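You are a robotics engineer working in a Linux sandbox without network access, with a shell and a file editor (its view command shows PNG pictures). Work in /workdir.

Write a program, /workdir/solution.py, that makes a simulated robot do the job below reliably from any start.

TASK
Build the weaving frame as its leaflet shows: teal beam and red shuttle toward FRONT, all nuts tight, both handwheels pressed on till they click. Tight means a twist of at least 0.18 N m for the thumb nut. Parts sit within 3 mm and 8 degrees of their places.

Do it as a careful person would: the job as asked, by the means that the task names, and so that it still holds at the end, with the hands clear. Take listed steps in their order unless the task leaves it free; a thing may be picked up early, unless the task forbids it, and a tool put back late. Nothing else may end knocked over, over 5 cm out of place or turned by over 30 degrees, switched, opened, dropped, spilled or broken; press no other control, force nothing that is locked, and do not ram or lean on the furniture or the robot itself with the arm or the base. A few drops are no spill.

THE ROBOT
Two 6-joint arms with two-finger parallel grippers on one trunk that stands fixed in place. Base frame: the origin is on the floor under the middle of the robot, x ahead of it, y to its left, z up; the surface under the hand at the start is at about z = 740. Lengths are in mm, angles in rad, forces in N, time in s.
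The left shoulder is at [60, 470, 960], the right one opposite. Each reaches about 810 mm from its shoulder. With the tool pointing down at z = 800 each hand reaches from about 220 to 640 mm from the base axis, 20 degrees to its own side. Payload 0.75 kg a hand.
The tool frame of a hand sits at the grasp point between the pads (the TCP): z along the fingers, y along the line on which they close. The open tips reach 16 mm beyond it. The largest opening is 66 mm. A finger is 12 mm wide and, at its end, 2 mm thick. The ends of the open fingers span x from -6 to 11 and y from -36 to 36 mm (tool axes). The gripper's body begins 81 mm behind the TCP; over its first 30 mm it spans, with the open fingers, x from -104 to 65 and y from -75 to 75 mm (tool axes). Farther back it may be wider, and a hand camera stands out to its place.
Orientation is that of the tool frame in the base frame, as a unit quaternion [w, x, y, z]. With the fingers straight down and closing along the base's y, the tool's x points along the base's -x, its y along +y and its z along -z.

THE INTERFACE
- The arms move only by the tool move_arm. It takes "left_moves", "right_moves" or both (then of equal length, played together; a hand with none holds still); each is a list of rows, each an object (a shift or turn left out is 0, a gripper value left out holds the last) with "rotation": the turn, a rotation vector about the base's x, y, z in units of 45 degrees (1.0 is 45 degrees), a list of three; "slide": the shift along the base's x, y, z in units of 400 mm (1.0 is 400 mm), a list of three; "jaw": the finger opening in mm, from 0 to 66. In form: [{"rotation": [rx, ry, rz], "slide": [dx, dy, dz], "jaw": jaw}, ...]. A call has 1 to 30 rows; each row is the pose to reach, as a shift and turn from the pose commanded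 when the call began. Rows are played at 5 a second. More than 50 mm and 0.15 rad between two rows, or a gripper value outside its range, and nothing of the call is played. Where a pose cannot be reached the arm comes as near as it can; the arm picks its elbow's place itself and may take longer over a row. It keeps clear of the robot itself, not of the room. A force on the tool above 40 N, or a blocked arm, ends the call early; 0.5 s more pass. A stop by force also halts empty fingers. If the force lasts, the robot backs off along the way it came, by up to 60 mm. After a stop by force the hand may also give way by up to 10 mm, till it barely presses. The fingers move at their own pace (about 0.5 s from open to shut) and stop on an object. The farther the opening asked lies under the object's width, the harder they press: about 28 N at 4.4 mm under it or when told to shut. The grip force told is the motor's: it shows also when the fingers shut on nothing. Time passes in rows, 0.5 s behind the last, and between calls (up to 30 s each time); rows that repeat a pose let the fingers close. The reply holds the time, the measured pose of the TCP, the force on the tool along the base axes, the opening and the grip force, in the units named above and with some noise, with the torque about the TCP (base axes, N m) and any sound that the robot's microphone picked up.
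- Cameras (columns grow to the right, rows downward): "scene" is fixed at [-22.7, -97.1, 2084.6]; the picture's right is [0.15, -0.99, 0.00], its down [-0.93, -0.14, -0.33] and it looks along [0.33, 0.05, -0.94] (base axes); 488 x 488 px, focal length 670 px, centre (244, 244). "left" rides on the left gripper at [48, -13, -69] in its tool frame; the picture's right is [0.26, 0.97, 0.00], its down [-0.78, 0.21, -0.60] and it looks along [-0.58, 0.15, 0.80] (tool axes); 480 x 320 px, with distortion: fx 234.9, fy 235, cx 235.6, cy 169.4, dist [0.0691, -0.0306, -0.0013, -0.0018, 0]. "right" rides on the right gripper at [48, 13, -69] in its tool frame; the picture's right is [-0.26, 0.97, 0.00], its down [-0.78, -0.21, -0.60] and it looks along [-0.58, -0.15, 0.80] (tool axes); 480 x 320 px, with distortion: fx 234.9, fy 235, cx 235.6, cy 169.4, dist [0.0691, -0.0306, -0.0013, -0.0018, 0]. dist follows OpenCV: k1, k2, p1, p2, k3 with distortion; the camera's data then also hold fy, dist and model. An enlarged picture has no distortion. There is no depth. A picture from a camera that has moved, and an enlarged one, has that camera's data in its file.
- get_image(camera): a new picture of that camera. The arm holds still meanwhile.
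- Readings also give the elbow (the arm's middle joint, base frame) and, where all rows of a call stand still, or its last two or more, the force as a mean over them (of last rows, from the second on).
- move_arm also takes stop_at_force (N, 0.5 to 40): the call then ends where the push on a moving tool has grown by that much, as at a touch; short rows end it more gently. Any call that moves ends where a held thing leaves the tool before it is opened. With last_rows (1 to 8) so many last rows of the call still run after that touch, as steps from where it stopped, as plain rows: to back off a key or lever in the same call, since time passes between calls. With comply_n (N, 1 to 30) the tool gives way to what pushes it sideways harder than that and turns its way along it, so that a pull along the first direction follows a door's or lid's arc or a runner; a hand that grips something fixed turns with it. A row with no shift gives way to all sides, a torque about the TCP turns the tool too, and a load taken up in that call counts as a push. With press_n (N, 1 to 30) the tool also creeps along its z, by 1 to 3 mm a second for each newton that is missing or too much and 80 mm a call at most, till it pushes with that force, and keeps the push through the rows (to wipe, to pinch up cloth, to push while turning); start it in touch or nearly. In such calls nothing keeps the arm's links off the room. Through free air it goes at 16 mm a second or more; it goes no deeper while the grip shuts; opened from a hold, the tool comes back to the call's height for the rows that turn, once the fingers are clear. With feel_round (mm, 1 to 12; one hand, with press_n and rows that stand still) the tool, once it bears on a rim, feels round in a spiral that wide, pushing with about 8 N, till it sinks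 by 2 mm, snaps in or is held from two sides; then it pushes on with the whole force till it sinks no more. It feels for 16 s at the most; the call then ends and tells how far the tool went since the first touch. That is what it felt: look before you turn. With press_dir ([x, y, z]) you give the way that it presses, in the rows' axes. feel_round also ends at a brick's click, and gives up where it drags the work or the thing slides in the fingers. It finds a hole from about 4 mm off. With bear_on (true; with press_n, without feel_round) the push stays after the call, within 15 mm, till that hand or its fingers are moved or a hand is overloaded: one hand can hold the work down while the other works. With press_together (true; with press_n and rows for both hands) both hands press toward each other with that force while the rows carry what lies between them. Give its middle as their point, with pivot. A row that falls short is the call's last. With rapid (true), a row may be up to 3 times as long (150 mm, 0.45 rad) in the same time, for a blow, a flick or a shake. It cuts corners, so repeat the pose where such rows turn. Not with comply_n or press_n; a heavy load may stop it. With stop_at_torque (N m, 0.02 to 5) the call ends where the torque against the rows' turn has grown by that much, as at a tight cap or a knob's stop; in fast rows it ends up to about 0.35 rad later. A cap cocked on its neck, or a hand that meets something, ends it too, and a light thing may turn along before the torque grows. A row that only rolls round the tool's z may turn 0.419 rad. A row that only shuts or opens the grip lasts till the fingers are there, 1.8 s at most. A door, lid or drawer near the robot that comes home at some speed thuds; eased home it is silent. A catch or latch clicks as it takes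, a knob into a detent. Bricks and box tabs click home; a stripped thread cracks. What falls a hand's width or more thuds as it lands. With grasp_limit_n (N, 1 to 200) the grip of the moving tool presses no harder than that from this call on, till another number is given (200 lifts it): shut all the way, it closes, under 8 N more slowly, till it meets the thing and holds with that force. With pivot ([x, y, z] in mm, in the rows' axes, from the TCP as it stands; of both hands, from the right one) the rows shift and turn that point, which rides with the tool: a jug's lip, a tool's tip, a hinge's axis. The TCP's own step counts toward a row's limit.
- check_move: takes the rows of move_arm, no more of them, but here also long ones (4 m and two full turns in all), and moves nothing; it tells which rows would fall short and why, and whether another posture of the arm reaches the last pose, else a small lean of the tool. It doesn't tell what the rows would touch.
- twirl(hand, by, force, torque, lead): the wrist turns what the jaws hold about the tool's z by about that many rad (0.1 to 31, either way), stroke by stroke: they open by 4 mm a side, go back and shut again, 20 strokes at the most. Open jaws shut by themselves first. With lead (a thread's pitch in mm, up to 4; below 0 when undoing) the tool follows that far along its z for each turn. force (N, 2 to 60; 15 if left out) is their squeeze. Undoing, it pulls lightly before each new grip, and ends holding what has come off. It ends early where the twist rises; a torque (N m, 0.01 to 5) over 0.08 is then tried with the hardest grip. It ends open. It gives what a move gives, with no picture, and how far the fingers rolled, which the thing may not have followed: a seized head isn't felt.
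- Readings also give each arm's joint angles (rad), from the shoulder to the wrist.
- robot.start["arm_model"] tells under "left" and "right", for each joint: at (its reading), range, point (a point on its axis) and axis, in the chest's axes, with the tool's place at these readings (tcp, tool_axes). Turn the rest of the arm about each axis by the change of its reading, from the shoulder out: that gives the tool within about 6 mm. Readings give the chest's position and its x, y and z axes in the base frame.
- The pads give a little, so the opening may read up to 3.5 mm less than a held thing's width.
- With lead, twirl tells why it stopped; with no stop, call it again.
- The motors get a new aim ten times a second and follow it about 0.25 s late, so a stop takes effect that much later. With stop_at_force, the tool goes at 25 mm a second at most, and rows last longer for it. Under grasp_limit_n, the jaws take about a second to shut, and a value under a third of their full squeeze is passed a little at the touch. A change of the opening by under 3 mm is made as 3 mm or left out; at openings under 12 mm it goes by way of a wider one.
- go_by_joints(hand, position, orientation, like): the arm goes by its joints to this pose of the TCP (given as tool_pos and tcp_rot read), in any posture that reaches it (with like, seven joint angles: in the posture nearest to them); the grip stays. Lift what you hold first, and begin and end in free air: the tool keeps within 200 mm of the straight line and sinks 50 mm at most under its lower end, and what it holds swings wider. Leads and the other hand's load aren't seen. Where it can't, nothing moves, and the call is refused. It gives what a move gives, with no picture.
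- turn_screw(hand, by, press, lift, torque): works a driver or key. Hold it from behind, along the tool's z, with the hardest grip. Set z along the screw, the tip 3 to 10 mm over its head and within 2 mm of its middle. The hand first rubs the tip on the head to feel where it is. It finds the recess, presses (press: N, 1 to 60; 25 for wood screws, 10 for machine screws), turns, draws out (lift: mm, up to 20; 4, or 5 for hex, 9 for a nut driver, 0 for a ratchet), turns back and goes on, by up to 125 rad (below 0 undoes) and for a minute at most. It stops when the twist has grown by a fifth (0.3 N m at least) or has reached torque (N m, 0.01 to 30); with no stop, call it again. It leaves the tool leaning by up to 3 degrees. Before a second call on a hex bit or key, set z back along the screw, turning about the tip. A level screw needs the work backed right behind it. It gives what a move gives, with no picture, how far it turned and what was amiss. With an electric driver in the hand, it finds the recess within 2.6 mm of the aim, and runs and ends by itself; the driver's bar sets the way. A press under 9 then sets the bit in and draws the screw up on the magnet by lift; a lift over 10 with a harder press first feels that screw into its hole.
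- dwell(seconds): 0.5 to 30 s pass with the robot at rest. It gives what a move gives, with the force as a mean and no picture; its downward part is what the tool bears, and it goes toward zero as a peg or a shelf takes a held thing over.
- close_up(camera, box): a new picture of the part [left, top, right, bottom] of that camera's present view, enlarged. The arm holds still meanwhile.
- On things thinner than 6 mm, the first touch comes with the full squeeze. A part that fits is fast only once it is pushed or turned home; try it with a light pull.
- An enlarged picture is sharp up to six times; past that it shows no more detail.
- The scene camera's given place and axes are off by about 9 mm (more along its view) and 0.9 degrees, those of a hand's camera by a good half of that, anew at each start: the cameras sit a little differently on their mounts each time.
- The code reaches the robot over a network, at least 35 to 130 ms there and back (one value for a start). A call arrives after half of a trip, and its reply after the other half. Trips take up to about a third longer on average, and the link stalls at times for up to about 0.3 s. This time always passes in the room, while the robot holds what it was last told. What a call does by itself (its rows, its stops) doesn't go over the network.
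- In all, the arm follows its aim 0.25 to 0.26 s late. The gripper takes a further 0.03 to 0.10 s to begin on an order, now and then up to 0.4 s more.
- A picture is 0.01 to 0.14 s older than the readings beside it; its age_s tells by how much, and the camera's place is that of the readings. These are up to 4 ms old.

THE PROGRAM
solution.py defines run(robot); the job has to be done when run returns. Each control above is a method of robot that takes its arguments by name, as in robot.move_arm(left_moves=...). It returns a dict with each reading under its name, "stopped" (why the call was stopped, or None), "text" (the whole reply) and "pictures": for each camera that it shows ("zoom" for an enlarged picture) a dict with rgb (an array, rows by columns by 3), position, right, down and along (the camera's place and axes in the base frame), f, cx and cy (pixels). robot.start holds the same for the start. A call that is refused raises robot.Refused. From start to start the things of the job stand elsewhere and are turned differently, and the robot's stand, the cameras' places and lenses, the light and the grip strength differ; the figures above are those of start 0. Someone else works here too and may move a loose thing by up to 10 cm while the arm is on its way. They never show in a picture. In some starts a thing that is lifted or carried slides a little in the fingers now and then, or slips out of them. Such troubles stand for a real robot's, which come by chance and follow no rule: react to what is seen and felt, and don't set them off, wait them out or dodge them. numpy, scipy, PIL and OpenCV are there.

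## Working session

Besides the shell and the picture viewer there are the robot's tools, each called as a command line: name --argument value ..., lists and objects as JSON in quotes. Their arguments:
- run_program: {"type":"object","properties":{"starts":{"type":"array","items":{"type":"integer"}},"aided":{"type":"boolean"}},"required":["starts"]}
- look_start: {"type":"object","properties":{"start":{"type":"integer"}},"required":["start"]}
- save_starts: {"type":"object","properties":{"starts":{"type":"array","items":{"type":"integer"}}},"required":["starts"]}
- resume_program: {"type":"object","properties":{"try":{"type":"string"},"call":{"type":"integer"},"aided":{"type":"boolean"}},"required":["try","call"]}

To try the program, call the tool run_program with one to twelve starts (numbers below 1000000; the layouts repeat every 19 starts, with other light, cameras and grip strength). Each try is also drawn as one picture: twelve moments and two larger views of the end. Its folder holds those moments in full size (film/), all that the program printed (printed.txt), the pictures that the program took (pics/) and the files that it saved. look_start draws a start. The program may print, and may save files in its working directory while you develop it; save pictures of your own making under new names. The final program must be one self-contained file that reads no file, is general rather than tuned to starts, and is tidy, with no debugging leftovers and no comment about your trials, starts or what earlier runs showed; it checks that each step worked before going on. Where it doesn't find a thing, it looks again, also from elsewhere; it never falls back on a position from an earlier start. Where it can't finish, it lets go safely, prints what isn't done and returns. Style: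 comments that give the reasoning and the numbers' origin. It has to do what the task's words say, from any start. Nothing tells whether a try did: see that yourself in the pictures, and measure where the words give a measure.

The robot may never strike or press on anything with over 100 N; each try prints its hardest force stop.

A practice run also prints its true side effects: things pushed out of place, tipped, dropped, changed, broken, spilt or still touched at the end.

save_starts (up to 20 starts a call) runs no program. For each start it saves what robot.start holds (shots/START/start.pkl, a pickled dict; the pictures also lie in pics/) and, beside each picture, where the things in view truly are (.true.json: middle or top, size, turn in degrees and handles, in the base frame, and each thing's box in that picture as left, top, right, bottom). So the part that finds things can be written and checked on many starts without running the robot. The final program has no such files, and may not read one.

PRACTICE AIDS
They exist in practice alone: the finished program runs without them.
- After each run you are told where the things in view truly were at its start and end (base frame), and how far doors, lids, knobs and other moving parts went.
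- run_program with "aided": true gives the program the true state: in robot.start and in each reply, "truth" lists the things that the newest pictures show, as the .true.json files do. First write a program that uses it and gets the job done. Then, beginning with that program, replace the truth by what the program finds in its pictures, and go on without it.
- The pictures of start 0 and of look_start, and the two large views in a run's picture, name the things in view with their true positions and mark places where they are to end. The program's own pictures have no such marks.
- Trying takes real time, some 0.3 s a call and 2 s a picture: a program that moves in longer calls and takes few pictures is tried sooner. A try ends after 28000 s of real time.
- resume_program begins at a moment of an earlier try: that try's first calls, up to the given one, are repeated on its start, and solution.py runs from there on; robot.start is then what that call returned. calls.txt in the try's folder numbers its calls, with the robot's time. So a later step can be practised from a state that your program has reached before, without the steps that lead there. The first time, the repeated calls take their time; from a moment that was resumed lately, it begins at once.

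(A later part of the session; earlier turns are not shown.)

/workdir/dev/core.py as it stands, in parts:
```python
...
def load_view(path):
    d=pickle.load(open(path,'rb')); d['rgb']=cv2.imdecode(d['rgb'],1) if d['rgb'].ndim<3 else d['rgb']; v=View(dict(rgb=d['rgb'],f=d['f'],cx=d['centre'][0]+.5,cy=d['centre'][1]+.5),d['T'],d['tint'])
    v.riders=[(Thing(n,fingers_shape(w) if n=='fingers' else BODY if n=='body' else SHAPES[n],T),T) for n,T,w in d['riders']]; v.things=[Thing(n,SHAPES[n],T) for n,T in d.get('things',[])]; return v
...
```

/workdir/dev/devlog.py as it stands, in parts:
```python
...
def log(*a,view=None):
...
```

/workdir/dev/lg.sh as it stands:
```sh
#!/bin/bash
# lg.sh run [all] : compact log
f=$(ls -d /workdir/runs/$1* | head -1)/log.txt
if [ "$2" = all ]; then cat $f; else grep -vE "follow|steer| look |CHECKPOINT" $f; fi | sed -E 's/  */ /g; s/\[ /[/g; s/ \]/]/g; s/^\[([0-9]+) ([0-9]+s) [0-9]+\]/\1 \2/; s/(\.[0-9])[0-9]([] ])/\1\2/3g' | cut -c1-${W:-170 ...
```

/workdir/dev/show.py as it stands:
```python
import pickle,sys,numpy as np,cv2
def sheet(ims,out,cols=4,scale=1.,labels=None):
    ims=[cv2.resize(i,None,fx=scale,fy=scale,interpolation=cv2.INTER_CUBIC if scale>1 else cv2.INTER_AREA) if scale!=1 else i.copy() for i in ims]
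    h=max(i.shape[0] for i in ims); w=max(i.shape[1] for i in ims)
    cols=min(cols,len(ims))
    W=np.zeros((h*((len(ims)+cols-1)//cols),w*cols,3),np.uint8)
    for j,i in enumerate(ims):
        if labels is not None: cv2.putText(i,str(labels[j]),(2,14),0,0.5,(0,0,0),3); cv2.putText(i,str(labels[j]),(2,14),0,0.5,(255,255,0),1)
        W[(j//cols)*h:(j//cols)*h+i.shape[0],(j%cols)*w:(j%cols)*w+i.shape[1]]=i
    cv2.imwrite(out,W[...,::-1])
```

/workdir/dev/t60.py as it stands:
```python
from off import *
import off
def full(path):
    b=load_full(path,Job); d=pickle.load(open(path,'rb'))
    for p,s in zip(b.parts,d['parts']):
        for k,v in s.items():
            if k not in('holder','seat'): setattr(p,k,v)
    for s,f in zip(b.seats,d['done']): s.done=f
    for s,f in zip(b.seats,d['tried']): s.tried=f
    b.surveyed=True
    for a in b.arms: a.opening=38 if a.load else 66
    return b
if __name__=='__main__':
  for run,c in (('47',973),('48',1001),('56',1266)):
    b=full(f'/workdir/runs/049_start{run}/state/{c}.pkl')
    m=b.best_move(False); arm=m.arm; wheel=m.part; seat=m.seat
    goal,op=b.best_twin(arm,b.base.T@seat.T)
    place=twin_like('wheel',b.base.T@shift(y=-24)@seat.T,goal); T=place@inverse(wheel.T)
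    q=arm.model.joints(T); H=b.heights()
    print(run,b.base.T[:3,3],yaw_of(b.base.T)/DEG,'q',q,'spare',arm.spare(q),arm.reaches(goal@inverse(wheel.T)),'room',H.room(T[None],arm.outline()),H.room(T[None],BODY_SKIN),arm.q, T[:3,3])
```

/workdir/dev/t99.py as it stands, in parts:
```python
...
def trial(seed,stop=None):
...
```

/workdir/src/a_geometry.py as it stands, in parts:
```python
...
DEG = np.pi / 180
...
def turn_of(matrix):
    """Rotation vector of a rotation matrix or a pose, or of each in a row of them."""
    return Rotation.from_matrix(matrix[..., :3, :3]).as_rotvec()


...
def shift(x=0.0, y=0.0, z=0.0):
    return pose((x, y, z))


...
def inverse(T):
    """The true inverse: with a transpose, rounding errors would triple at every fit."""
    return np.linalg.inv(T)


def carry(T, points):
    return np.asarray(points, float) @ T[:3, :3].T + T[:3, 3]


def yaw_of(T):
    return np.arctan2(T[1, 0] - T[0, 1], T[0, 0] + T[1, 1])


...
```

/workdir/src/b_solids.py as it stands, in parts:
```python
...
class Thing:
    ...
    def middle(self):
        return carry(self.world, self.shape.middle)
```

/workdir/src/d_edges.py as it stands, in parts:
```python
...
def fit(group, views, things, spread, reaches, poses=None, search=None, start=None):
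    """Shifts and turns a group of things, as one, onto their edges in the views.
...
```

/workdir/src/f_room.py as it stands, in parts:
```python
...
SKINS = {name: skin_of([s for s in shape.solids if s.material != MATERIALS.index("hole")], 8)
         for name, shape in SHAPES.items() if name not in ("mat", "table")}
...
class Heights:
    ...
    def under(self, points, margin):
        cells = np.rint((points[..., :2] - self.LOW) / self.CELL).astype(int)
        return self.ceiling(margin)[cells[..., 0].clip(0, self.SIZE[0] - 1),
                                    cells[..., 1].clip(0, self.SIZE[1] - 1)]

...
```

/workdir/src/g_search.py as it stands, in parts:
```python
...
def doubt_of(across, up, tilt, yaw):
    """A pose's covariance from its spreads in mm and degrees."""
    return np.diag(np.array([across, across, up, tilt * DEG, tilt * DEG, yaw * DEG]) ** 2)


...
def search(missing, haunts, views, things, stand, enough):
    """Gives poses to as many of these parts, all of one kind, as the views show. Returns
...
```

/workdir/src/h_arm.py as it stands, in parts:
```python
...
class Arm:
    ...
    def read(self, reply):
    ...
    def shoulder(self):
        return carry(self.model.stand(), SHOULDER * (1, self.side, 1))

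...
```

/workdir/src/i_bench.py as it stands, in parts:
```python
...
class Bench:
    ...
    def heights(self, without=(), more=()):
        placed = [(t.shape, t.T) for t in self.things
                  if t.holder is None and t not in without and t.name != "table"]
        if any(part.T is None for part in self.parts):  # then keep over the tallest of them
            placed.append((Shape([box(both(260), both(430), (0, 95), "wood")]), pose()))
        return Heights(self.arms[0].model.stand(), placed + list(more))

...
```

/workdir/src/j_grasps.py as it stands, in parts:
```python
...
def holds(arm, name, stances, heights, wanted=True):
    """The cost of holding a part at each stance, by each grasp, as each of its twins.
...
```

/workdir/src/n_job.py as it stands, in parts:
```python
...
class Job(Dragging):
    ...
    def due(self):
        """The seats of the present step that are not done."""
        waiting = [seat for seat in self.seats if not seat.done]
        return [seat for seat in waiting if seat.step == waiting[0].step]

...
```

```bash
cd /workdir/dev; cat > slat2.py <<'E'
import sys,re,glob
for f in sorted(glob.glob(f'/workdir/runs/{sys.argv[1]}*/log.txt')):
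    cur=None; out=[]
    for l in open(f):
        l=re.sub(r' +',' ',l)
        m=re.search(r'MOVE (.*?) (left|right) .*lean (.*)',l)
        if m:
            cur=m.group(1) if m.group(1) in ['heddle','shuttle','shed stick'] else None
            if cur: out.append(f'\n  {cur[:4]} {m.group(2)[0]} {m.group(3)}:')
        if not cur: continue
        m=re.search(r'INJECT .* (\S+)$',l)
        if m: out.append(f'\n     {m.group(1)} @{l[1:].split()[0]}:')
        m=re.search(r'peck \d+ height (\S+) (\w+)',l)
        if m: out.append(f'p{float(m.group(1)):.0f}'+'T'*(m.group(2)=='True'))
        m=re.search(r'lowered (\S+) of (\S+)',l)
        if m and (float(m.group(1))>float(m.group(2))+1.5 or float(m.group(2))==0): out.append(f's{float(m.group(1)):.1f}')
        m=re.search(r'slid \[(.*?)\] \[(.*?)\] (\w+)',l)
        if m:
            a,b=([float(v) for v in m.group(k).split()] for k in (1,2)); n=(a[0]**2+a[1]**2)**.5; s=1 if a[1]>0 else -1
            out.append(f'<{s*n:+.0f}:{s*(a[0]*b[0]+a[1]*b[1])/n:+.1f},{b[2]:+.1f}'+'H'*(m.group(3)=='True')+'>')
        if 'rubbed' in l: out.append('r')
        if 'SEATED?' in l and out[-1]!='?': out.append('?')
        m=re.search(r"RESULT.*'centre': \[.*?, .*?, (.*?)\].*'tilt': (\d+)",l)
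        if m: out.append(f'=> z{m.group(1)} t{m.group(2)}')
        if 'TROUBLE' in l: out.append('!'+l.split('TROUBLE')[1].strip()[-14:])
    print(f.split('/')[-2],''.join(o if o[0]=='\n' else ' '+o for o in out))
E
python slat2.py 063; awk '{print $3}' /tmp/mc0.txt | sort | uniq -c
```

```text
063_start88 
  hedd r [ 0. -0.5 -0.87]:
     2.2 @150: p60T p28 p23 s-0.6 => z816.0 t0
     -2.2 @181: p58T p29 p23 s0.0 => z817.0 t0
     4 @212: p58T p29 s29.4 r p22 s3.8 <+6:+3.5,-1.0> s2.6 <-10:-12.0,-1.0> s0.5 => z819.0 t2
     -4 @273: p59T p30 p23 s3.2 <+6:+5.0,-4.0> s-1.6 => z816.0 t0
     6 @316: p54T p26 p22 s5.3 <+6:+5.6,-1.1> s3.6 <-13:-11.9,+0.2> s3.7 <+15:+13.6,-0.8> s2.9 <-20:-5.4,+0.3H> <+3:+2.1,-0.9> s1.9 => z820.0 t6
     -6 @419: p58T p30 p22 s5.1 <+6:+5.7,-1.7> s1.3 => z819.0 t2 ?
  shut r [ 0. -0.26 -0.97]:
     2.5 @488: p34T p16T p17T s6.5 <+6:+0.5,-0.4H> <-2:-2.4,-0.3> s-1.1 => z806.0 t0
     -2.5 @557: ! the right arm
  shut r [ 0. -0.26 -0.97]:
     2.5 @565: ! the right arm
  shut r [ 0. -0.26 -0.97]:
     2.5 @571: ! the right arm
  shut r [ 0. -0.26 -0.97]:
     2.5 @608: p39T p15 p8T p14 p3 s1.8 <+6:+0.4,-0.1H> <-1:-2.4,-2.7> s5.7 <-5:-2.8,-4.1> s1.3 => z806.0 t1
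     -2.5 @677: p41T p14 p8 s5.2 <+6:+4.1,-4.5> s0.5 => z806.0 t0 ?
  shed r [ 0. -0.26 -0.97]:
     2.5 @730: p37T p13T p14 p8 s4.4 <+6:+5.1,-0.1> s4.4 <-12:-12.5,-0.1> s2.2 => z809.0 t2
     -2.5 @803: p41T p16 p8 s-0.1 => z806.0 t0
     -5 @834: p48T p9 s3.1 <+6:+4.3,-5.2> s-2.1 => z806.0 t1
     5 @858: p40T p14T p15 p4 s4.2 <+6:+3.2,-0.2> s3.5 <-9:-4.2,+3.0H> <+2:+0.9,-4.9> s3.4 <+9:-2.9,-4.2H> <-1:-0.1,-0.3> => z813.0 t4 ? !t in its place
  shed l [ 0. 0.26 -0.97]:
     2.5 @943: p43T p16T p15 p9 s8.7 <+6:+7.1,+0.4H> <-3:-1.5,-2.6> s7.8 <-11:-2.1,-0.8H> <+3:+4.4,-1.7> s7.7 <+3:+1.1,+0.3> s7.5 <-18:-2.1,-0.2H> <+2:+2.2,+0.2> => z811.0 t5
     -2.5 @1023: p37T p14 s10.9 r r p5 s0.5 => z806.0 t1
     -5 @1064: p40T p14 s9.4 r p7 s0.9 => z811.0 t4
     5 @1100: p46T p13 p8 s8.0 <+6:+8.1,-0.6> s6.3 <-13:-10.1,-0.8> s0.6 => z806.0 t3 ? ! up on its way ?
063_start89 
  hedd r [ 0. -0.26 -0.97]:
     2.2 @160: p53T p30 p23 s6.9 <+6:+4.1,-2.1> s4.6 <-11:-9.5,-1.2> s3.2 <+14:+0.7,+0.2H> <-4:-4.4,-1.3> s0.5 => z818.0 t1
     -2.2 @233: p55T p30 p22 s0.0 => z817.0 t0
     4 @268: p61 p29 p21 s7.0 <+6:+5.3,-1.5> s5.1 <-12:-8.2,+1.1H> <+8:-0.4,-3.8H> s0.5 => z817.0 t1
     -4 @329: p51T p29 p22T p30 p22 s5.0 <+6:+7.4,-3.4> s-0.7 => z817.0 t1
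     6 @410: p63T p28 p23 s5.9 <+6:+3.0,-1.3> s4.1 <-10:-9.6,+1.2H> <+5:+2.7,-1.4> s3.4 <+12:+1.1,-0.1H> <-3:-2.0,-0.1> s3.2 <-7:-7.5,-0.8> s0.1 => z818.0 t2
     -6 @491: p54T p30 p22 s3.4 <+6:+7.4,-1.8> s1.2 => z819.0 t2 ?
  shut r [ 0. 0. -1.]:
     2.5 @562: p32T p16 p9 s0.2 => z806.0 t1
     -2.5 @596: p41T p14 p7 s0.1 => z806.0 t1 ?
  shed r [ 0. -0.26 -0.97]:
     2.5 @647: p40T p15 p8 s2.2 <+6:+0.1,-0.1H> <-1:-2.3,-4.0> s-0.5 => z807.0 t1
     -2.5 @685: p41T p14 p8 s-0.0 => z808.0 t0
     -5 @718: p40T p16 p8 s2.8 <+6:+1.8,-0.5> s-1.9 => z806.0 t1
     5 @759: p41T p14 p7 s2.3 <+6:+1.7,-0.1> s2.4 <-8:-10.9,+2.8H> <+1:+0.9,-3.7> s0.4 => z809.0 t2 ?
063_start92 
  hedd r [ 0. -0.5 -0.87]:
     2.2 @160: p51T p28 p22 s5.1 <+6:+8.0,-1.3> s3.9 <-18:-9.9,+1.0H> <+8:+11.1,-3.8> s3.5 <-7:-1.4,+2.5H> <-8:-4.6,+0.3> s4.2 <-23:-2.7,+1.4H> <+11:+11.6,-8.0> s3.2 r r r p11 p27T s1.6 <+6:-2.1,-2.6> s-1.0 => z816.0 t1
     -2.2 @335: !own as planned
  hedd r [ 0. 0.26 -0.97]:
     2.2 @375: p52T p28 p19 s-0.4 => z816.0 t0
     -2.2 @412: p58 p29 p23 s0.5 => z817.0 t1
     4 @442: p58T p27 p21 s5.9 <+6:+3.4,-2.4> s4.0 <-10:-10.9,-0.8> s0.8 => z818.0 t2
     -4 @500: p57T p26 p24T p29 p23 s3.4 <+6:+3.8,-3.2> s-0.1 => z817.0 t1
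     6 @564: p54T p29 p22 s5.9 <+6:+5.3,-1.3> s3.7 <-11:-11.5,-0.9> s3.1 <+16:+15.5,-0.5> s2.2 => z821.0 t5
     -6 @654: p55T p30 p23 s3.3 <+6:+4.3,-0.3> s-1.0 => z816.0 t1 ?
  shut r [ 0. -0.26 -0.97]:
     2.5 @719: p38T p15 p9T p14 p9T s12.4 r r s6.7 <+6:+2.4,-0.5> s5.9 <-8:-8.2,-1.1> s5.2 <+15:+3.1,-0.6H> <-1:-0.8,+0.0> s4.5 <-7:-4.2,+0.9> s2.8 r r r p2 s6.8 <+6:+0.5,+0.1H> <-2:-4.6,-0.2> s1.6 <-2:-3.0,-0.2> s1.8 => z806.0 t1
     -2.5 @912: p40T p15 p9T p16 p9T s1.9 <+6:+2.6,-0.1> s1.5 <-9:-1.2,-0.7> s1.1 => z806.0 t1 ?
  shed r [ 0. -0.26 -0.97]:
     2.5 @1017: p36T p16T p15 p6 s3.0 <+6:+3.1,-0.1> s2.9 <-10:-10.8,-0.7> s0.1 => z808.0 t2
     -2.5 @1090: p42T p13 p7 s0.0 => z806.0 t0
     -5 @1123: p40T p14 p5 s2.6 <+6:+3.9,-3.3> s-1.2 => z807.0 t0
     5 @1162: p41T p16 p8 s3.4 <+6:+2.7,-0.1> s3.2 <-9:-7.8,+2.2H> <+2:+1.1,-2.8> s3.0 <+12:+9.9,+0.2> s3.1 <-19:-8.8,+1.3H> <+1:+2.4,-0.7> s2.8 r r r p4 !in the fingers
  shed r [ 0. -0.26 -0.97]:
     2.5 @1269: ! the right arm
  shed r [ 0. -0.26 -0.97]:
     2.5 @1274: ! the right arm
  shed r [ 0. -0.26 -0.97]:
     2.5 @1311: ! the right arm
  shed r [ 0. -0.26 -0.97]:
     2.5 @1316: ! the right arm
  shed r [ 0. -0.26 -0.97]:
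     2.5 @1321: ! the right arm
  shed r [ 0. -0.26 -0.97]:
  shed r [ 0. 0.26 -0.97]:
     2.5 @1368: p41T p14 p6 s2.8 <+6:+4.8,-0.1> s2.5 <-12:-5.5,+3.6H> <+2:+1.0,-4.3> s2.2 => z811.0 t4
     -2.5 @1420: p42T p15 p6 s-1.3 => z806.0 t0
     -5 @1448: p39T p15 p8 s0.3 => z808.0 t1
     5 @1488: p46T p13 p3 s2.7 <+6:+5.4,-0.2> s2.5 <-12:-6.2,+2.3H> <+2:+0.5,-3.4> s1.8 => z811.0 t4 ? !t in its place
  shed r [ 0. 0. -1.]:
     2.5 @1558: p38T p13 p8 s-0.4 => z811.0 t3
     -2.5 @1588: p43T p15 p6 s-0.8 => z807.0 t0
     -5 @1619: !own as planned
  shed r [ 0. 0. -1.]:
     2.5 @1624: p38 p15 p9T p14T s-3.7 => z806.0 t0
     -2.5 @1663: p46T !in the fingers
  shed r [ 0. 0. -1.]:
     2.5 @1759: p39T p18T p15 p8 s0.3 => z811.0 t3
     -2.5 @1799: p41T p10 p4 s3.9 <+6:+0.7,-7.4> s-0.3 => z809.0 t0
     -5 @1822: !own as planned
  shed r [ 0. -0.26 -0.97]:
  shed r [ 0. 0. -1.]:
     2.5 @1844: p37T p16 p7 s-0.8 => z806.0 t1
     -2.5 @1874: p38 p14 p8 s4.6 <+6:+1.3,-4.6> s-0.9 => z806.0 t0
     -5 @1910: p43T p16 p6 s4.8 <+6:+4.8,-4.1> s-1.0 => z806.0 t1
     5 @1945: p42T p10 p5 s1.2 => z811.0 t4 ? !t in its place
  shed r [ 0. 0.26 -0.97]:
     2.5 @2009: p41T p15 p8 s4.0 <+6:+3.9,-0.4> s3.6 <-11:-12.1,-2.2> s-1.3 => z806.0 t0
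     -2.5 @2067: p39T p16 p6 s0.3 => z807.0 t1
     -5 @2096: p41T p16T p17T s3.9 <+6:+3.9,-3.6> s-0.2 => z807.0 t1
     5 @2160: p41T p15 p8 s4.1 <+6:+2.8,-0.1> s3.9 <-8:-8.1,+1.1H> <+2:-0.6,-3.6> s0.5 => z808.0 t1
063_start95 
  hedd r [ 0. -0.5 -0.87]:
     2.2 @169: p54T p29 p21 s0.3 => z819.0 t2
     -2.2 @203: p58T p27 p21 s2.3 <+6:+3.2,-2.1> s0.4 => z819.0 t2
     4 @248: p53T p27 p22 s0.7 => z819.0 t2
     -4 @290: p51T p29 p21 s2.7 <+6:+4.8,-2.3> s0.3 => z818.0 t2
     6 @347: p53T p28 p21 s5.8 <+6:+5.6,-2.3> s3.1 <-12:-12.1,-1.3> s1.8 => z821.0 t3
     -6 @417: p58T p27 p20 s4.5 <+6:+3.8,+0.0> s4.2 <-12:-8.2,+0.1H> <+4:+4.8,-0.2> s2.7 <+6:-0.4,-3.4> s-0.4 => z816.0 t2 ?
  shut r [ 0. 0.26 -0.97]:
     2.5 @504: p39T p16T p16T s3.5 <+6:+1.0,-1.5H> <-1:-0.1,-0.3> s-0.5 => z806.0 t1
     -2.5 @577: p41T p15 p7 s1.6 <+6:+3.6,+0.2> s2.2 <-10:-3.6,+3.4H> <+2:+1.4,-7.1> s1.5 => z806.0 t0 ?
  shed r [ 0. -0.26 -0.97]:
     2.5 @698: p39T p14 p6 s1.8 <+6:+3.1,-0.3> s1.7 <-10:-2.4,+3.1H> <+2:+0.1,-4.4> s1.5 => z811.0 t4
     -2.5 @738: p44T !over its place
  shed r [ 0. -0.26 -0.97]:
     2.5 @763: ! the right arm
  shed r [ 0. -0.26 -0.97]:
     2.5 @768: p40T !in the fingers
  shed r [ 0. 0. -1.]:
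     2.5 @863: p35 p14 p4 s3.2 <+6:+2.5,-0.0> s3.1 <-9:-8.6,-2.8> s0.2 => z808.0 t1
     -2.5 @915: p37T p14 p5 s3.1 <+6:+5.1,-4.3> s-0.6 => z807.0 t2
     -5 @965: p38T p15 p7 s3.2 <+6:+3.1,-0.4> s2.4 <-10:-8.8,+0.5> s2.9 <+16:+13.2,-2.4> s0.1 => z808.0 t2
     5 @1051: p41T p14 p5 s-0.4 => z808.0 t2 ?
      5 FAIL
    145 OK
```

```bash
cd /workdir/dev; grep -v " OK " /tmp/mc0.txt | cut -c1-420; echo; grep " OK " /tmp/mc0.txt | grep '!' | cut -c1-300; sort -k4 -n /tmp/mc0.txt | tail -5 | cut -c1-300; awk '{print $5}' /tmp/mc0.txt | tr -d '[]s' | sort -n | tail -12 | tr '\n' ' '
```

```text
31 062_start89 FAIL 28 [677s] rsi D Ps rsi rte rcr lca Pn Pn Pn rca D ~c lca D D Pc Pc ~c Pc ~n rca lnu rnu rnu !no way to bring the nut to its place !no way to bring the nut to its place !no way to bring the nut to its place
33 062_start97 FAIL 20 [585s] lsi Pn Pn D D ~n lsi rte rcr ~n lca lca lca lca lnu lnu rnu !no way to bring the nut to its place !no way to bring the nut to its place !no way to bring the nut to its place
107 060_start78 FAIL 21 [651s] lsi Pn Pn Ps ~c rsi ~c rte rcr ~n lca lca lca D lca lnu lnu rnu !no way to bring the nut to its place !no way to bring the nut to its place !no way to bring the nut to its place
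111 060_start87 FAIL 25 [98s] lsi Pn Pn D lsi rte rcr lca ~n lca lca D D ~n lca lnu lnu rnu ~n D Pn ~n !no way to bring the nut to its place !no way to bring the nut to its place !no way to bring the nut to its place
142 060_start76 FAIL 4 [3s] ~s !no way to bring the side to its place !no way to bring the side to its place !no way to bring the side to its place

109 062_start89 OK 33 [26s] rsi D Ps rsi rte rcr lca Pn Pn Pn rca D lca D D D Pc Pc Pc rca ~n lnu rnu rnu D Pn Pn lnu rwh rwh rhe rsh rsh
139 060_start86 OK 33 [20s] lsi Pn ~n Pn D D lsi rte rcr ~n lca ~n lca D Pc rca Pc Pc Pc Pc rca lnu rnu ~n lnu Pn rnu rwh D rwh rhe rsh rsh
46 062_start88 OK 33 [32s] ~c lsi ~n lsi ~n rte rcr lca lca Pn ~n D lca D D Pc lca lnu lnu Pn rnu ~n Pn rnu rwh D Pw Pw Pw lwh rhe rsh rsh
106 062_start89 OK 35 [37s] rsi D Ps rsi rte rcr lca Pc rca Pc rca Pc Pc rca ~n rnu rnu Pn D D Pn rnu D Pn ~n D Pn D Pn rnu rwh rwh rhe rsh rsh
38 060_start81 OK 36 [23s] lsi lsi rte rcr ~n lca lca lca ~c Pn Pn D ~n Pn D D D ~n Pc Pc ~n lca lnu lnu D lnu D ~n D Pn rnu rwh rwh rhe rsh rsh
57 59 60 61 61 68 75 98 195 585 651 677 
```

```bash
cd /workdir/dev; W=150 ./lg.sh 063_start92 | awk '$1>=1255 && $1<=1368' | grep -v "measure base" | cut -c1-150; W=150 ./lg.sh 062_start96 | grep -B4 -A6 "no free way" | head -70
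```

```text
1255 1478s rubbed [2.8] [-0.35 -0.07 -0.2] [1.9 -1.9 0. -0.] [-0.4 1.2 4.9]
1256 1484s rubbed [4.2] [-0.05 -1. -0.67] [2.9 -2.9 0. -0.0] [-2.1 -1.5 2.5]
1259 1485s measure shed stick 1 tries 0 0.86 [0.42 1.5 0.9 89.7 -13.2 2.4]
1259 1485s peck 3 height 4.06 False [-1.2 -4.14 -4.0 -69.7 0.5 5.3]
1259 1485s TROUBLE the shed stick has turned too far in the fingers 
1262 1490s lagging [5.13 4.56 20.1 30.6 -31.8 -5.0] [0.7 1.1 0.4 0.1 1.6 -0.6]
1266 1500s lagging [5.64 2.57 6.1 -28.2 -25.7 -5.0] [0.6 -0.6 2.2 0.0 1.5 0.6]
1269 1506s frame 0.93 [-0.59 0.0 -0.3 5.3 -13.7 3.2]
1269 1506s MOVE shed stick right 4.88 to [30. 0.] lean [0. -0.26 -0.9]
1269 1506s INJECT shed stick 2.5
1270 1511s TROUBLE no free way for the right arm 
1274 1517s frame 0.92 [0.27 0.3 -0.3 0.6 -5.1 2.0]
1274 1517s MOVE shed stick right 6.08 to [30. 0.] lean [0. -0.26 -0.9]
1274 1517s INJECT shed stick 2.5
1275 1522s lagging [-1.71 3.03 -3.9 18.6 -9.3 4.8] [0.6 -0.6 2.1 0.0 1.5 0.6]
1276 1524s TROUBLE no free way for the right arm 
1280 1530s frame 0.93 [0.23 -0.3 -0.0 -2.2 -5.0 -2.4]
1280 1530s PLAN [(0, -22, -15)] [] 0.26
1282 1535s odd 0.0
1287 1540s reached [0.4 0.68 3.13]
1292 1545s reached [-0.94 0.86 2.7]
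1297 1550s reached [0.13 0.13 0.7]
1298 1552s drag 0 [0.47 9.44 -43.1] [-0.3 1.5 0.7] -0.0 19.4 0.2
1299 1552s drag 0 [0.3 7.89 -19.01] [6.5 -7.9 3.1] 0.3 19.4 0.33
1300 1554s drag 1 [2. 14.09 -41.22] [7.0 -11.2 1.5] 0.2 19.4 0.29
1301 1555s drag 2 [5.38 11.72 -39.1] [6.0 -10.9 2.9] 0.1 19.4 0.48
1302 1556s drag 3 [3.77 0.95 11.1] [6.2 -10.9 0.8] 0.0 19.4 0.67
1303 1557s drag 3 [3.2 -1.44 11.6] [-2.12 -3.9 -0.8] 0.0 19.4 0.2
1304 1558s drag 3 [2.83 -1.93 11.4] [-4.7 1.3 0.5] -0.2 19.4 -0.22
1305 1559s drag 3 [1.28 -1.62 4.5] [-7.4 3.1 1.2] -0.2 19.4 0.17
1306 1560s dragged [-1.61 1.43 -4.4]
1311 1566s frame 0.94 [-0.53 -0.8 0.8 -5.6 12.1 -2.8]
1311 1566s measured [-3.92 -0.2 -16.88]
1311 1566s MOVE shed stick right 5.15 to [30. 0.] lean [0. -0.26 -0.9]
1311 1566s INJECT shed stick 2.5
1312 1570s TROUBLE no free way for the right arm 
1316 1576s frame 0.91 [-0.27 -0.0 0.5 9.0 8.8 7.5]
1316 1576s MOVE shed stick right 6.36 to [30. 0.] lean [0. -0.26 -0.9]
1316 1576s INJECT shed stick 2.5
1317 1581s TROUBLE no free way for the right arm 
1321 1587s frame 0.96 [-0.48 -0.3 0.6 1.9 8.3 -1.0]
1321 1587s MOVE shed stick right 7.55 to [30. 0.] lean [0. -0.26 -0.9]
1321 1587s INJECT shed stick 2.5
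1322 1591s TROUBLE no free way for the right arm 
1326 1597s frame 0.92 [-0.05 -0.0 0.4 8.1 7.8 6.1]
1326 1597s PLAN [(-7, -7, -27)] [] 0.28
1329 1610s odd 0.0
1334 1616s reached [0.39 1.02 -0.7]
1335 1616s drag 0 [-2.29 10.31 -49.9] [1.0 -2.4 1.9] -0.0 19.4 -0.31
1336 1618s drag 0 [-0.07 5.48 -15.3] [5.4 -10.7 3.6] 0.2 19.4 0.01
1337 1619s drag 1 [-0.47 11.17 -47.6] [4.1 -11.6 2.0] 0.0 19.4 0.03
1338 1620s drag 2 [0.43 11.12 -52.5] [4.7 -10.5 1.7] 0.0 19.4 0.22
1339 1621s drag 3 [1.08 11.64 -53.5] [4.3 -10.9 1.7] 0.1 19.4 0.35
1340 1622s drag 4 [2.57 1.89 -3.8] [2.6 -10.8 0.9] 0.2 19.4 0.47
1341 1623s drag 4 [2.71 0.65 1.4] [2.8 -11.4 1.9] 0.1 19.4 0.47
1342 1624s dragged [-2.63 -0.05 0.6]
1344 1628s lagging [-0.85 3.11 -6.5 8.7 3.6 1.1] [1.1 0.7 1.0 -0.0 1.3 -2.4]
1348 1631s frame 0.93 [-0.93 -0.8 -1.0 -1.0 4.6 -1.7]
1348 1631s measured [-2.71 0.4 17.63]
1348 1631s MOVE shed stick right 13.52 to [-28. -245. 16.6] lean [0. -0.26 -0.9]
1352 1646s measure shed stick 1 tries 0 0.89 [-0.21 0.4 -0.0 23.3 0.1 1.2]
1352 1646s odd 0.0
1355 1650s lowered 0.65 of 0.5 owed 0.45 [0.2 -0.9 -0.6 5.7 2.2 0.3] [-3.3 -2.0 2.0]
1358 1653s measure shed stick 1 tries 0 0.83 [0.21 0.7 -1.0 1.6 9.2 -0.6]
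1358 1653s MOVE shed stick right 4.09 to [30. 0.] lean [0. 0.26 -0.9]
1361 1661s measure shed stick 1 tries 0 0.81 [0.44 0.9 -0.3 -0.8 -12.5 2.4]
1361 1661s odd 0.0
1365 1666s reached [-0.25 -0.32 -0.5]
1366 1667s gripped 4.9 6
1368 1668s measure shed stick 1 tries 0 0.91 [-0.1 -0.23 -0.3 -10.5 0.1 -0.8]
1368 1668s INJECT shed stick 2.5
69 157s odd 0.0
74 162s reached [1.04 0.64 -0.4]
75 163s gripped 19.4 20
77 165s measure side 1 tries 0 0.88 [0.22 0.9 0.3 14.4 -0.1 3.9]
77 165s TROUBLE no free way for the left arm 
83 183s frame 1.05 [-0.49 0.2 0.4 -3.9 -1.1 -0.2]
83 183s measure base 1 tries 0 1.06 [-0.01 -0.1 0.0 -0.1 0.0 0.7]
83 183s MOVE side left 3.82 to [0. 70.] lean [0.71 0. -0.7]
85 194s lagging [1.41 -1.69 6.0 -12.5 -7.2 1.7] [0.8 0.9 0.9 0.6 0.7 2.1]
87 195s measure base 1 tries 0 1.09 [-0.03 -0.2 -0.0 0.1 0. -3.2]
87 195s measure side 1 tries 0 0.78 [1.18 0.1 0.0 0. -19.7 2.3]
--
945 1537s measure base 14 tries 0 0.74 [0.63 -0.3 -0.0 0.0 0.0 -3.2]
945 1537s measure wheel 1 tries 6 0.69 [-0.12 0.5 -0.3 -0.4 -2. 1.5]
945 1537s SEATED? wheel True 0.71 [-0.12 0.5 -0.3 -0.4 -2. 1.5]
945 1537s PLAN [(-74, -7, 70)] [] 11.15
946 1547s TROUBLE no free way for the left arm 
952 1562s frame 0.67 [-0.53 0.0 0.4 3.7 0.7 1.7]
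952 1562s measure base 14 tries 0 0.68 [0.11 -0. 0.1 0.5 -0.1 -0.7]
952 1562s PLAN [(-74, -7, 70)] [] 10.26
953 1573s TROUBLE no free way for the left arm 
957 1579s frame 0.65 [0.13 0.0 0.5 2.2 -0.8 0.8]
957 1579s measure base 14 tries 0 0.65 [0.27 0. 0.2 0.6 -0.1 -0.7]
957 1579s MOVE wheel right 5.35 to [66. -89.] lean [0. 0.26 -0.9]
959 1582s measure wheel 1 tries 0 0.84 [0.19 0.0 0.7 -38.2 0.1 -0.6]
959 1582s odd 0.0
963 1586s reached [0.37 0.32 -0.4]
```

```bash
cd /workdir/dev; cat > t100.py <<'E'
from t99 import *
for seed,stop in ((31,22),(33,15),(107,15),(111,18),(142,0)):
    b,d,out=trial(seed,stop)
    if seed==142: b,d,out=trial(seed,1)
    print(seed,' '.join(out)); T=b.base.T; print('  base',T[:2,3].round(),round(yaw_of(T)/DEG),'shoulders',[a.shoulder.round() for a in b.arms],'due',[s.T[:2,3] for s in b.due])
    for p in b.loose:
        if p.name==b.due[0].name:
            print('  ',p.name,p.middle.round(),p.T[2,:3].round(2),'take',[holds(a,p.name,[p.T],b.heights([p]))[0].min().round(1) for a in b.arms],'bare',[holds(a,p.name,[p.T],b.heights(b.parts))[0].min().round(1) for a in b.arms],flush=True)
E
timeout 550 python t100.py
```

```text
31 rsi D Ps rsi rte rcr lca Pn Pn Pn rca D ~c lca D D Pc Pc ~c Pc ~n rca lnu rnu rnu
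  base [-85. 136.] -87 shoulders [array([-414.,  599.,  209.]), array([-419., -338.,  211.])] due [array([-95.,  70.])]
   nut [ -52. -287.    8.] [0. 0. 1.] take [np.float64(inf), np.float64(inf)] bare [np.float64(inf), np.float64(0.1)]
33 lsi Pn Pn D D ~n lsi rte rcr ~n lca lca lca lca lnu lnu rnu
  base [-57.  47.] 72 shoulders [array([-373.,  497.,  210.]), array([-377., -440.,  211.])] due [array([ 95., -70.])]
   nut [ -48. -269.    8.] [0. 0. 1.] take [np.float64(inf), np.float64(inf)] bare [np.float64(inf), np.float64(0.1)]
107 lsi Pn Pn Ps ~c rsi ~c rte rcr ~n lca lca lca D lca lnu lnu rnu
  base [-1. 51.] -36 shoulders [array([-374.,  497.,  210.]), array([-376., -441.,  211.])] due [array([95., 70.])]
   nut [ -51. -290.    8.] [0. 0. 1.] take [np.float64(inf), np.float64(inf)] bare [np.float64(inf), np.float64(0.1)]
111 lsi Pn Pn D lsi rte rcr lca ~n lca lca D D ~n lca lnu lnu rnu ~n D Pn
  base [-78.   8.] -88 shoulders [array([-418.,  498.,  211.]), array([-421., -440.,  210.])] due [array([95., 70.])]
   nut [-68.  -3.  25.] [0. 0. 1.] take [np.float64(0.1), np.float64(0.2)] bare [np.float64(0.1), np.float64(0.1)]
142 ~s !no way to bring the side to its place
  base [35.  0.] 0 shoulders [array([-420.,  499.,  212.]), array([-414., -438.,  211.])] due [array([  0., -70.]), array([ 0., 70.])]
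   side [-11. 182.  23.] [-0.   -0.01  1.  ] take [np.float64(inf), np.float64(inf)] bare [np.float64(0.1), np.float64(inf)]
   side [ 40. 155.  22.] [-0. -0.  1.] take [np.float64(inf), np.float64(inf)] bare [np.float64(0.1), np.float64(inf)]
```

```bash
cd /workdir/dev; cat > t101.py <<'E'
from t60 import *
import re
for d in sorted(glob.glob('/workdir/runs/0[56]*_start*')):
    if not os.path.exists(d+'/log.txt') or '/063' in d: continue
    cs=sorted(int(os.path.basename(f)[:-4]) for f in glob.glob(d+'/state/*.pkl'))
    L=open(d+'/log.txt').read().splitlines()
    ev=[(int(l[1:].split()[0]),l.split('TROUBLE')[1].strip()) for l in L if 'TROUBLE' in l and ('not where it was' in l or 'unknown lies' in l or 'otherwise than' in l) and 'set down' not in l]
    for c,msg in ev:
        try:
            prev=max(x for x in cs if x<c); nxt=min(x for x in cs if x>c)
            a,b=full(f'{d}/state/{prev}.pkl'),full(f'{d}/state/{nxt}.pkl')
        except Exception as e: continue
        for p,q in zip(a.parts,b.parts):
            if p.T is None or q.T is None or p.seat or q.seat or p.holder or q.holder: continue
            if min(np.linalg.norm(r.middle-q.middle) for r in a.parts if r.name==q.name and r.T is not None)>12:
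                H=b.heights([q]+(b.frame+b.aboard if q is b.base else [])); pts=carry(q.T,SKINS[q.name])
                room=max([0]+[m for m in (2,4,6,8,12,16,20,30,40) if (H.under(pts,float(m))<8.5+16*(q in b.aboard)).all()])
                print(d[-11:],c,q.name,p.middle[:2].round(),q.middle.round(),'moved',np.linalg.norm(p.middle-q.middle).round(),'room',room,flush=True)
E
timeout 550 python t101.py
```

```text
057_start61 752 nut [-125.  208.] [-126.  283.    9.] moved 74.0 room 16
057_start69 293 nut [-125.  146.] [-122.   58.    8.] moved 89.0 room 16
057_start73 630 cap [168. 285.] [177. 296.   5.] moved 16.0 room 8
057_start74 291 cap [ 55. 289.] [  4. 293.  15.] moved 52.0 room 0
060_start80 487 nut [-103.  337.] [-138.  328.   12.] moved 37.0 room 16
060_start83 1142 shed stick [ -6. -12.] [-9.  1. 64.] moved 13.0 room 0
061_start87 860 shed stick [ 26. -26.] [  -3. -417.    6.] moved 396.0 room 30
062_start97 574 nut [-125.  208.] [-29. 200.   8.] moved 96.0 room 16
062_start98 1051 shuttle [ -75. -245.] [  12. -247.   25.] moved 87.0 room 0
062_start98 1051 wheel [-134. -220.] [ -91. -230.   20.] moved 45.0 room 0
062_start98 1121 shed stick [ -35. -251.] [  37. -244.   24.] moved 72.0 room 0
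062_start98 1121 wheel [ -93. -227.] [ -66. -231.   20.] moved 27.0 room 16
062_start98 1287 wheel [ -69. -231.] [ -56. -231.   21.] moved 14.0 room 16
```

```bash
cd /workdir/dev; cat > t102.py <<'E'
from core import *
def test(run,ns,name):
    vs=[load_view(f'/workdir/runs/{run}/views/{n:03d}.pkl') for n in ns]
    part=[t for t,T in vs[-1].riders if t.name==name][0]
    for v in vs: v.riders=[(t,T) for t,T in v.riders if t.name!=name]
    res=[]
    for s in (0,4,-4,8,-8,12,-12):
        T=part.T@shift(y=s)
        p,_,m=fit([part],vs,vs[-1].things,doubt_of(3,3,5,2),(6,3,1.5),[T])
        g=inverse(part.T)@p[0]; res.append(f'{s}:{m:.2f}@{g[1,3]:.1f}/{turn_of(g)[0]*1e3:.0f}')
    print(run,ns,' '.join(res),flush=True)
for ns in ((151,152),(153,154),(155,156),(157,158),(163,164),(165,166),(167,168),(178,179),(182,183)): test('062_start92',ns,'heddle')
E
python t102.py
```

```text
062_start92 (151, 152) 0:0.80@0.5/-10 4:0.80@0.6/-9 -4:0.72@-2.5/-11 8:0.67@2.7/-14 -8:0.69@-5.6/-7 12:0.59@9.4/-12 -12:0.65@-9.0/17
062_start92 (153, 154) 0:0.77@-0.5/-10 4:0.77@-0.5/-9 -4:0.78@-0.6/-11 8:0.61@3.7/-5 -8:0.70@-7.1/-6 12:0.59@13.4/-4 -12:0.69@-7.4/-2
062_start92 (155, 156) 0:0.33@-0.6/-34 4:0.35@0.8/-103 -4:0.31@-5.1/-52 8:0.37@5.0/-123 -8:0.34@-10.2/-50 12:0.38@8.3/-124 -12:0.47@-16.4/-152
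062_start92 (157, 158) 0:0.46@1.1/61 4:0.49@4.4/45 -4:0.46@-0.9/65 8:0.50@10.5/86 -8:0.46@-5.8/54 12:0.50@12.9/96 -12:0.45@-10.2/60
062_start92 (163, 164) 0:0.64@-0.9/1 4:0.72@8.4/1 -4:0.65@-5.8/1 8:0.74@9.3/6 -8:0.64@-5.8/1 12:0.73@9.5/5 -12:0.65@-10.6/1
062_start92 (165, 166) 0:0.65@0.4/7 4:0.76@10.0/9 -4:0.66@-4.5/6 8:0.76@10.3/8 -8:0.66@-9.2/7 12:0.75@10.4/9 -12:0.66@-9.3/5
062_start92 (167, 168) 0:0.67@0.5/7 4:0.67@5.3/7 -4:0.68@-4.3/7 8:0.77@10.2/9 -8:0.68@-9.2/7 12:0.77@10.3/9 -12:0.66@-13.4/8
062_start92 (178, 179) 0:0.72@-1.3/-7 4:0.64@3.1/6 -4:0.71@-2.3/-10 8:0.60@7.8/1 -8:0.60@-6.9/-1 12:0.58@12.5/-10 -12:0.63@-12.0/-5
062_start92 (182, 183) 0:0.78@1.5/42 4:0.78@1.6/42 -4:0.79@1.4/41 8:0.67@10.0/41 -8:0.69@-5.8/43 12:0.66@14.8/39 -12:0.66@-9.6/42
```

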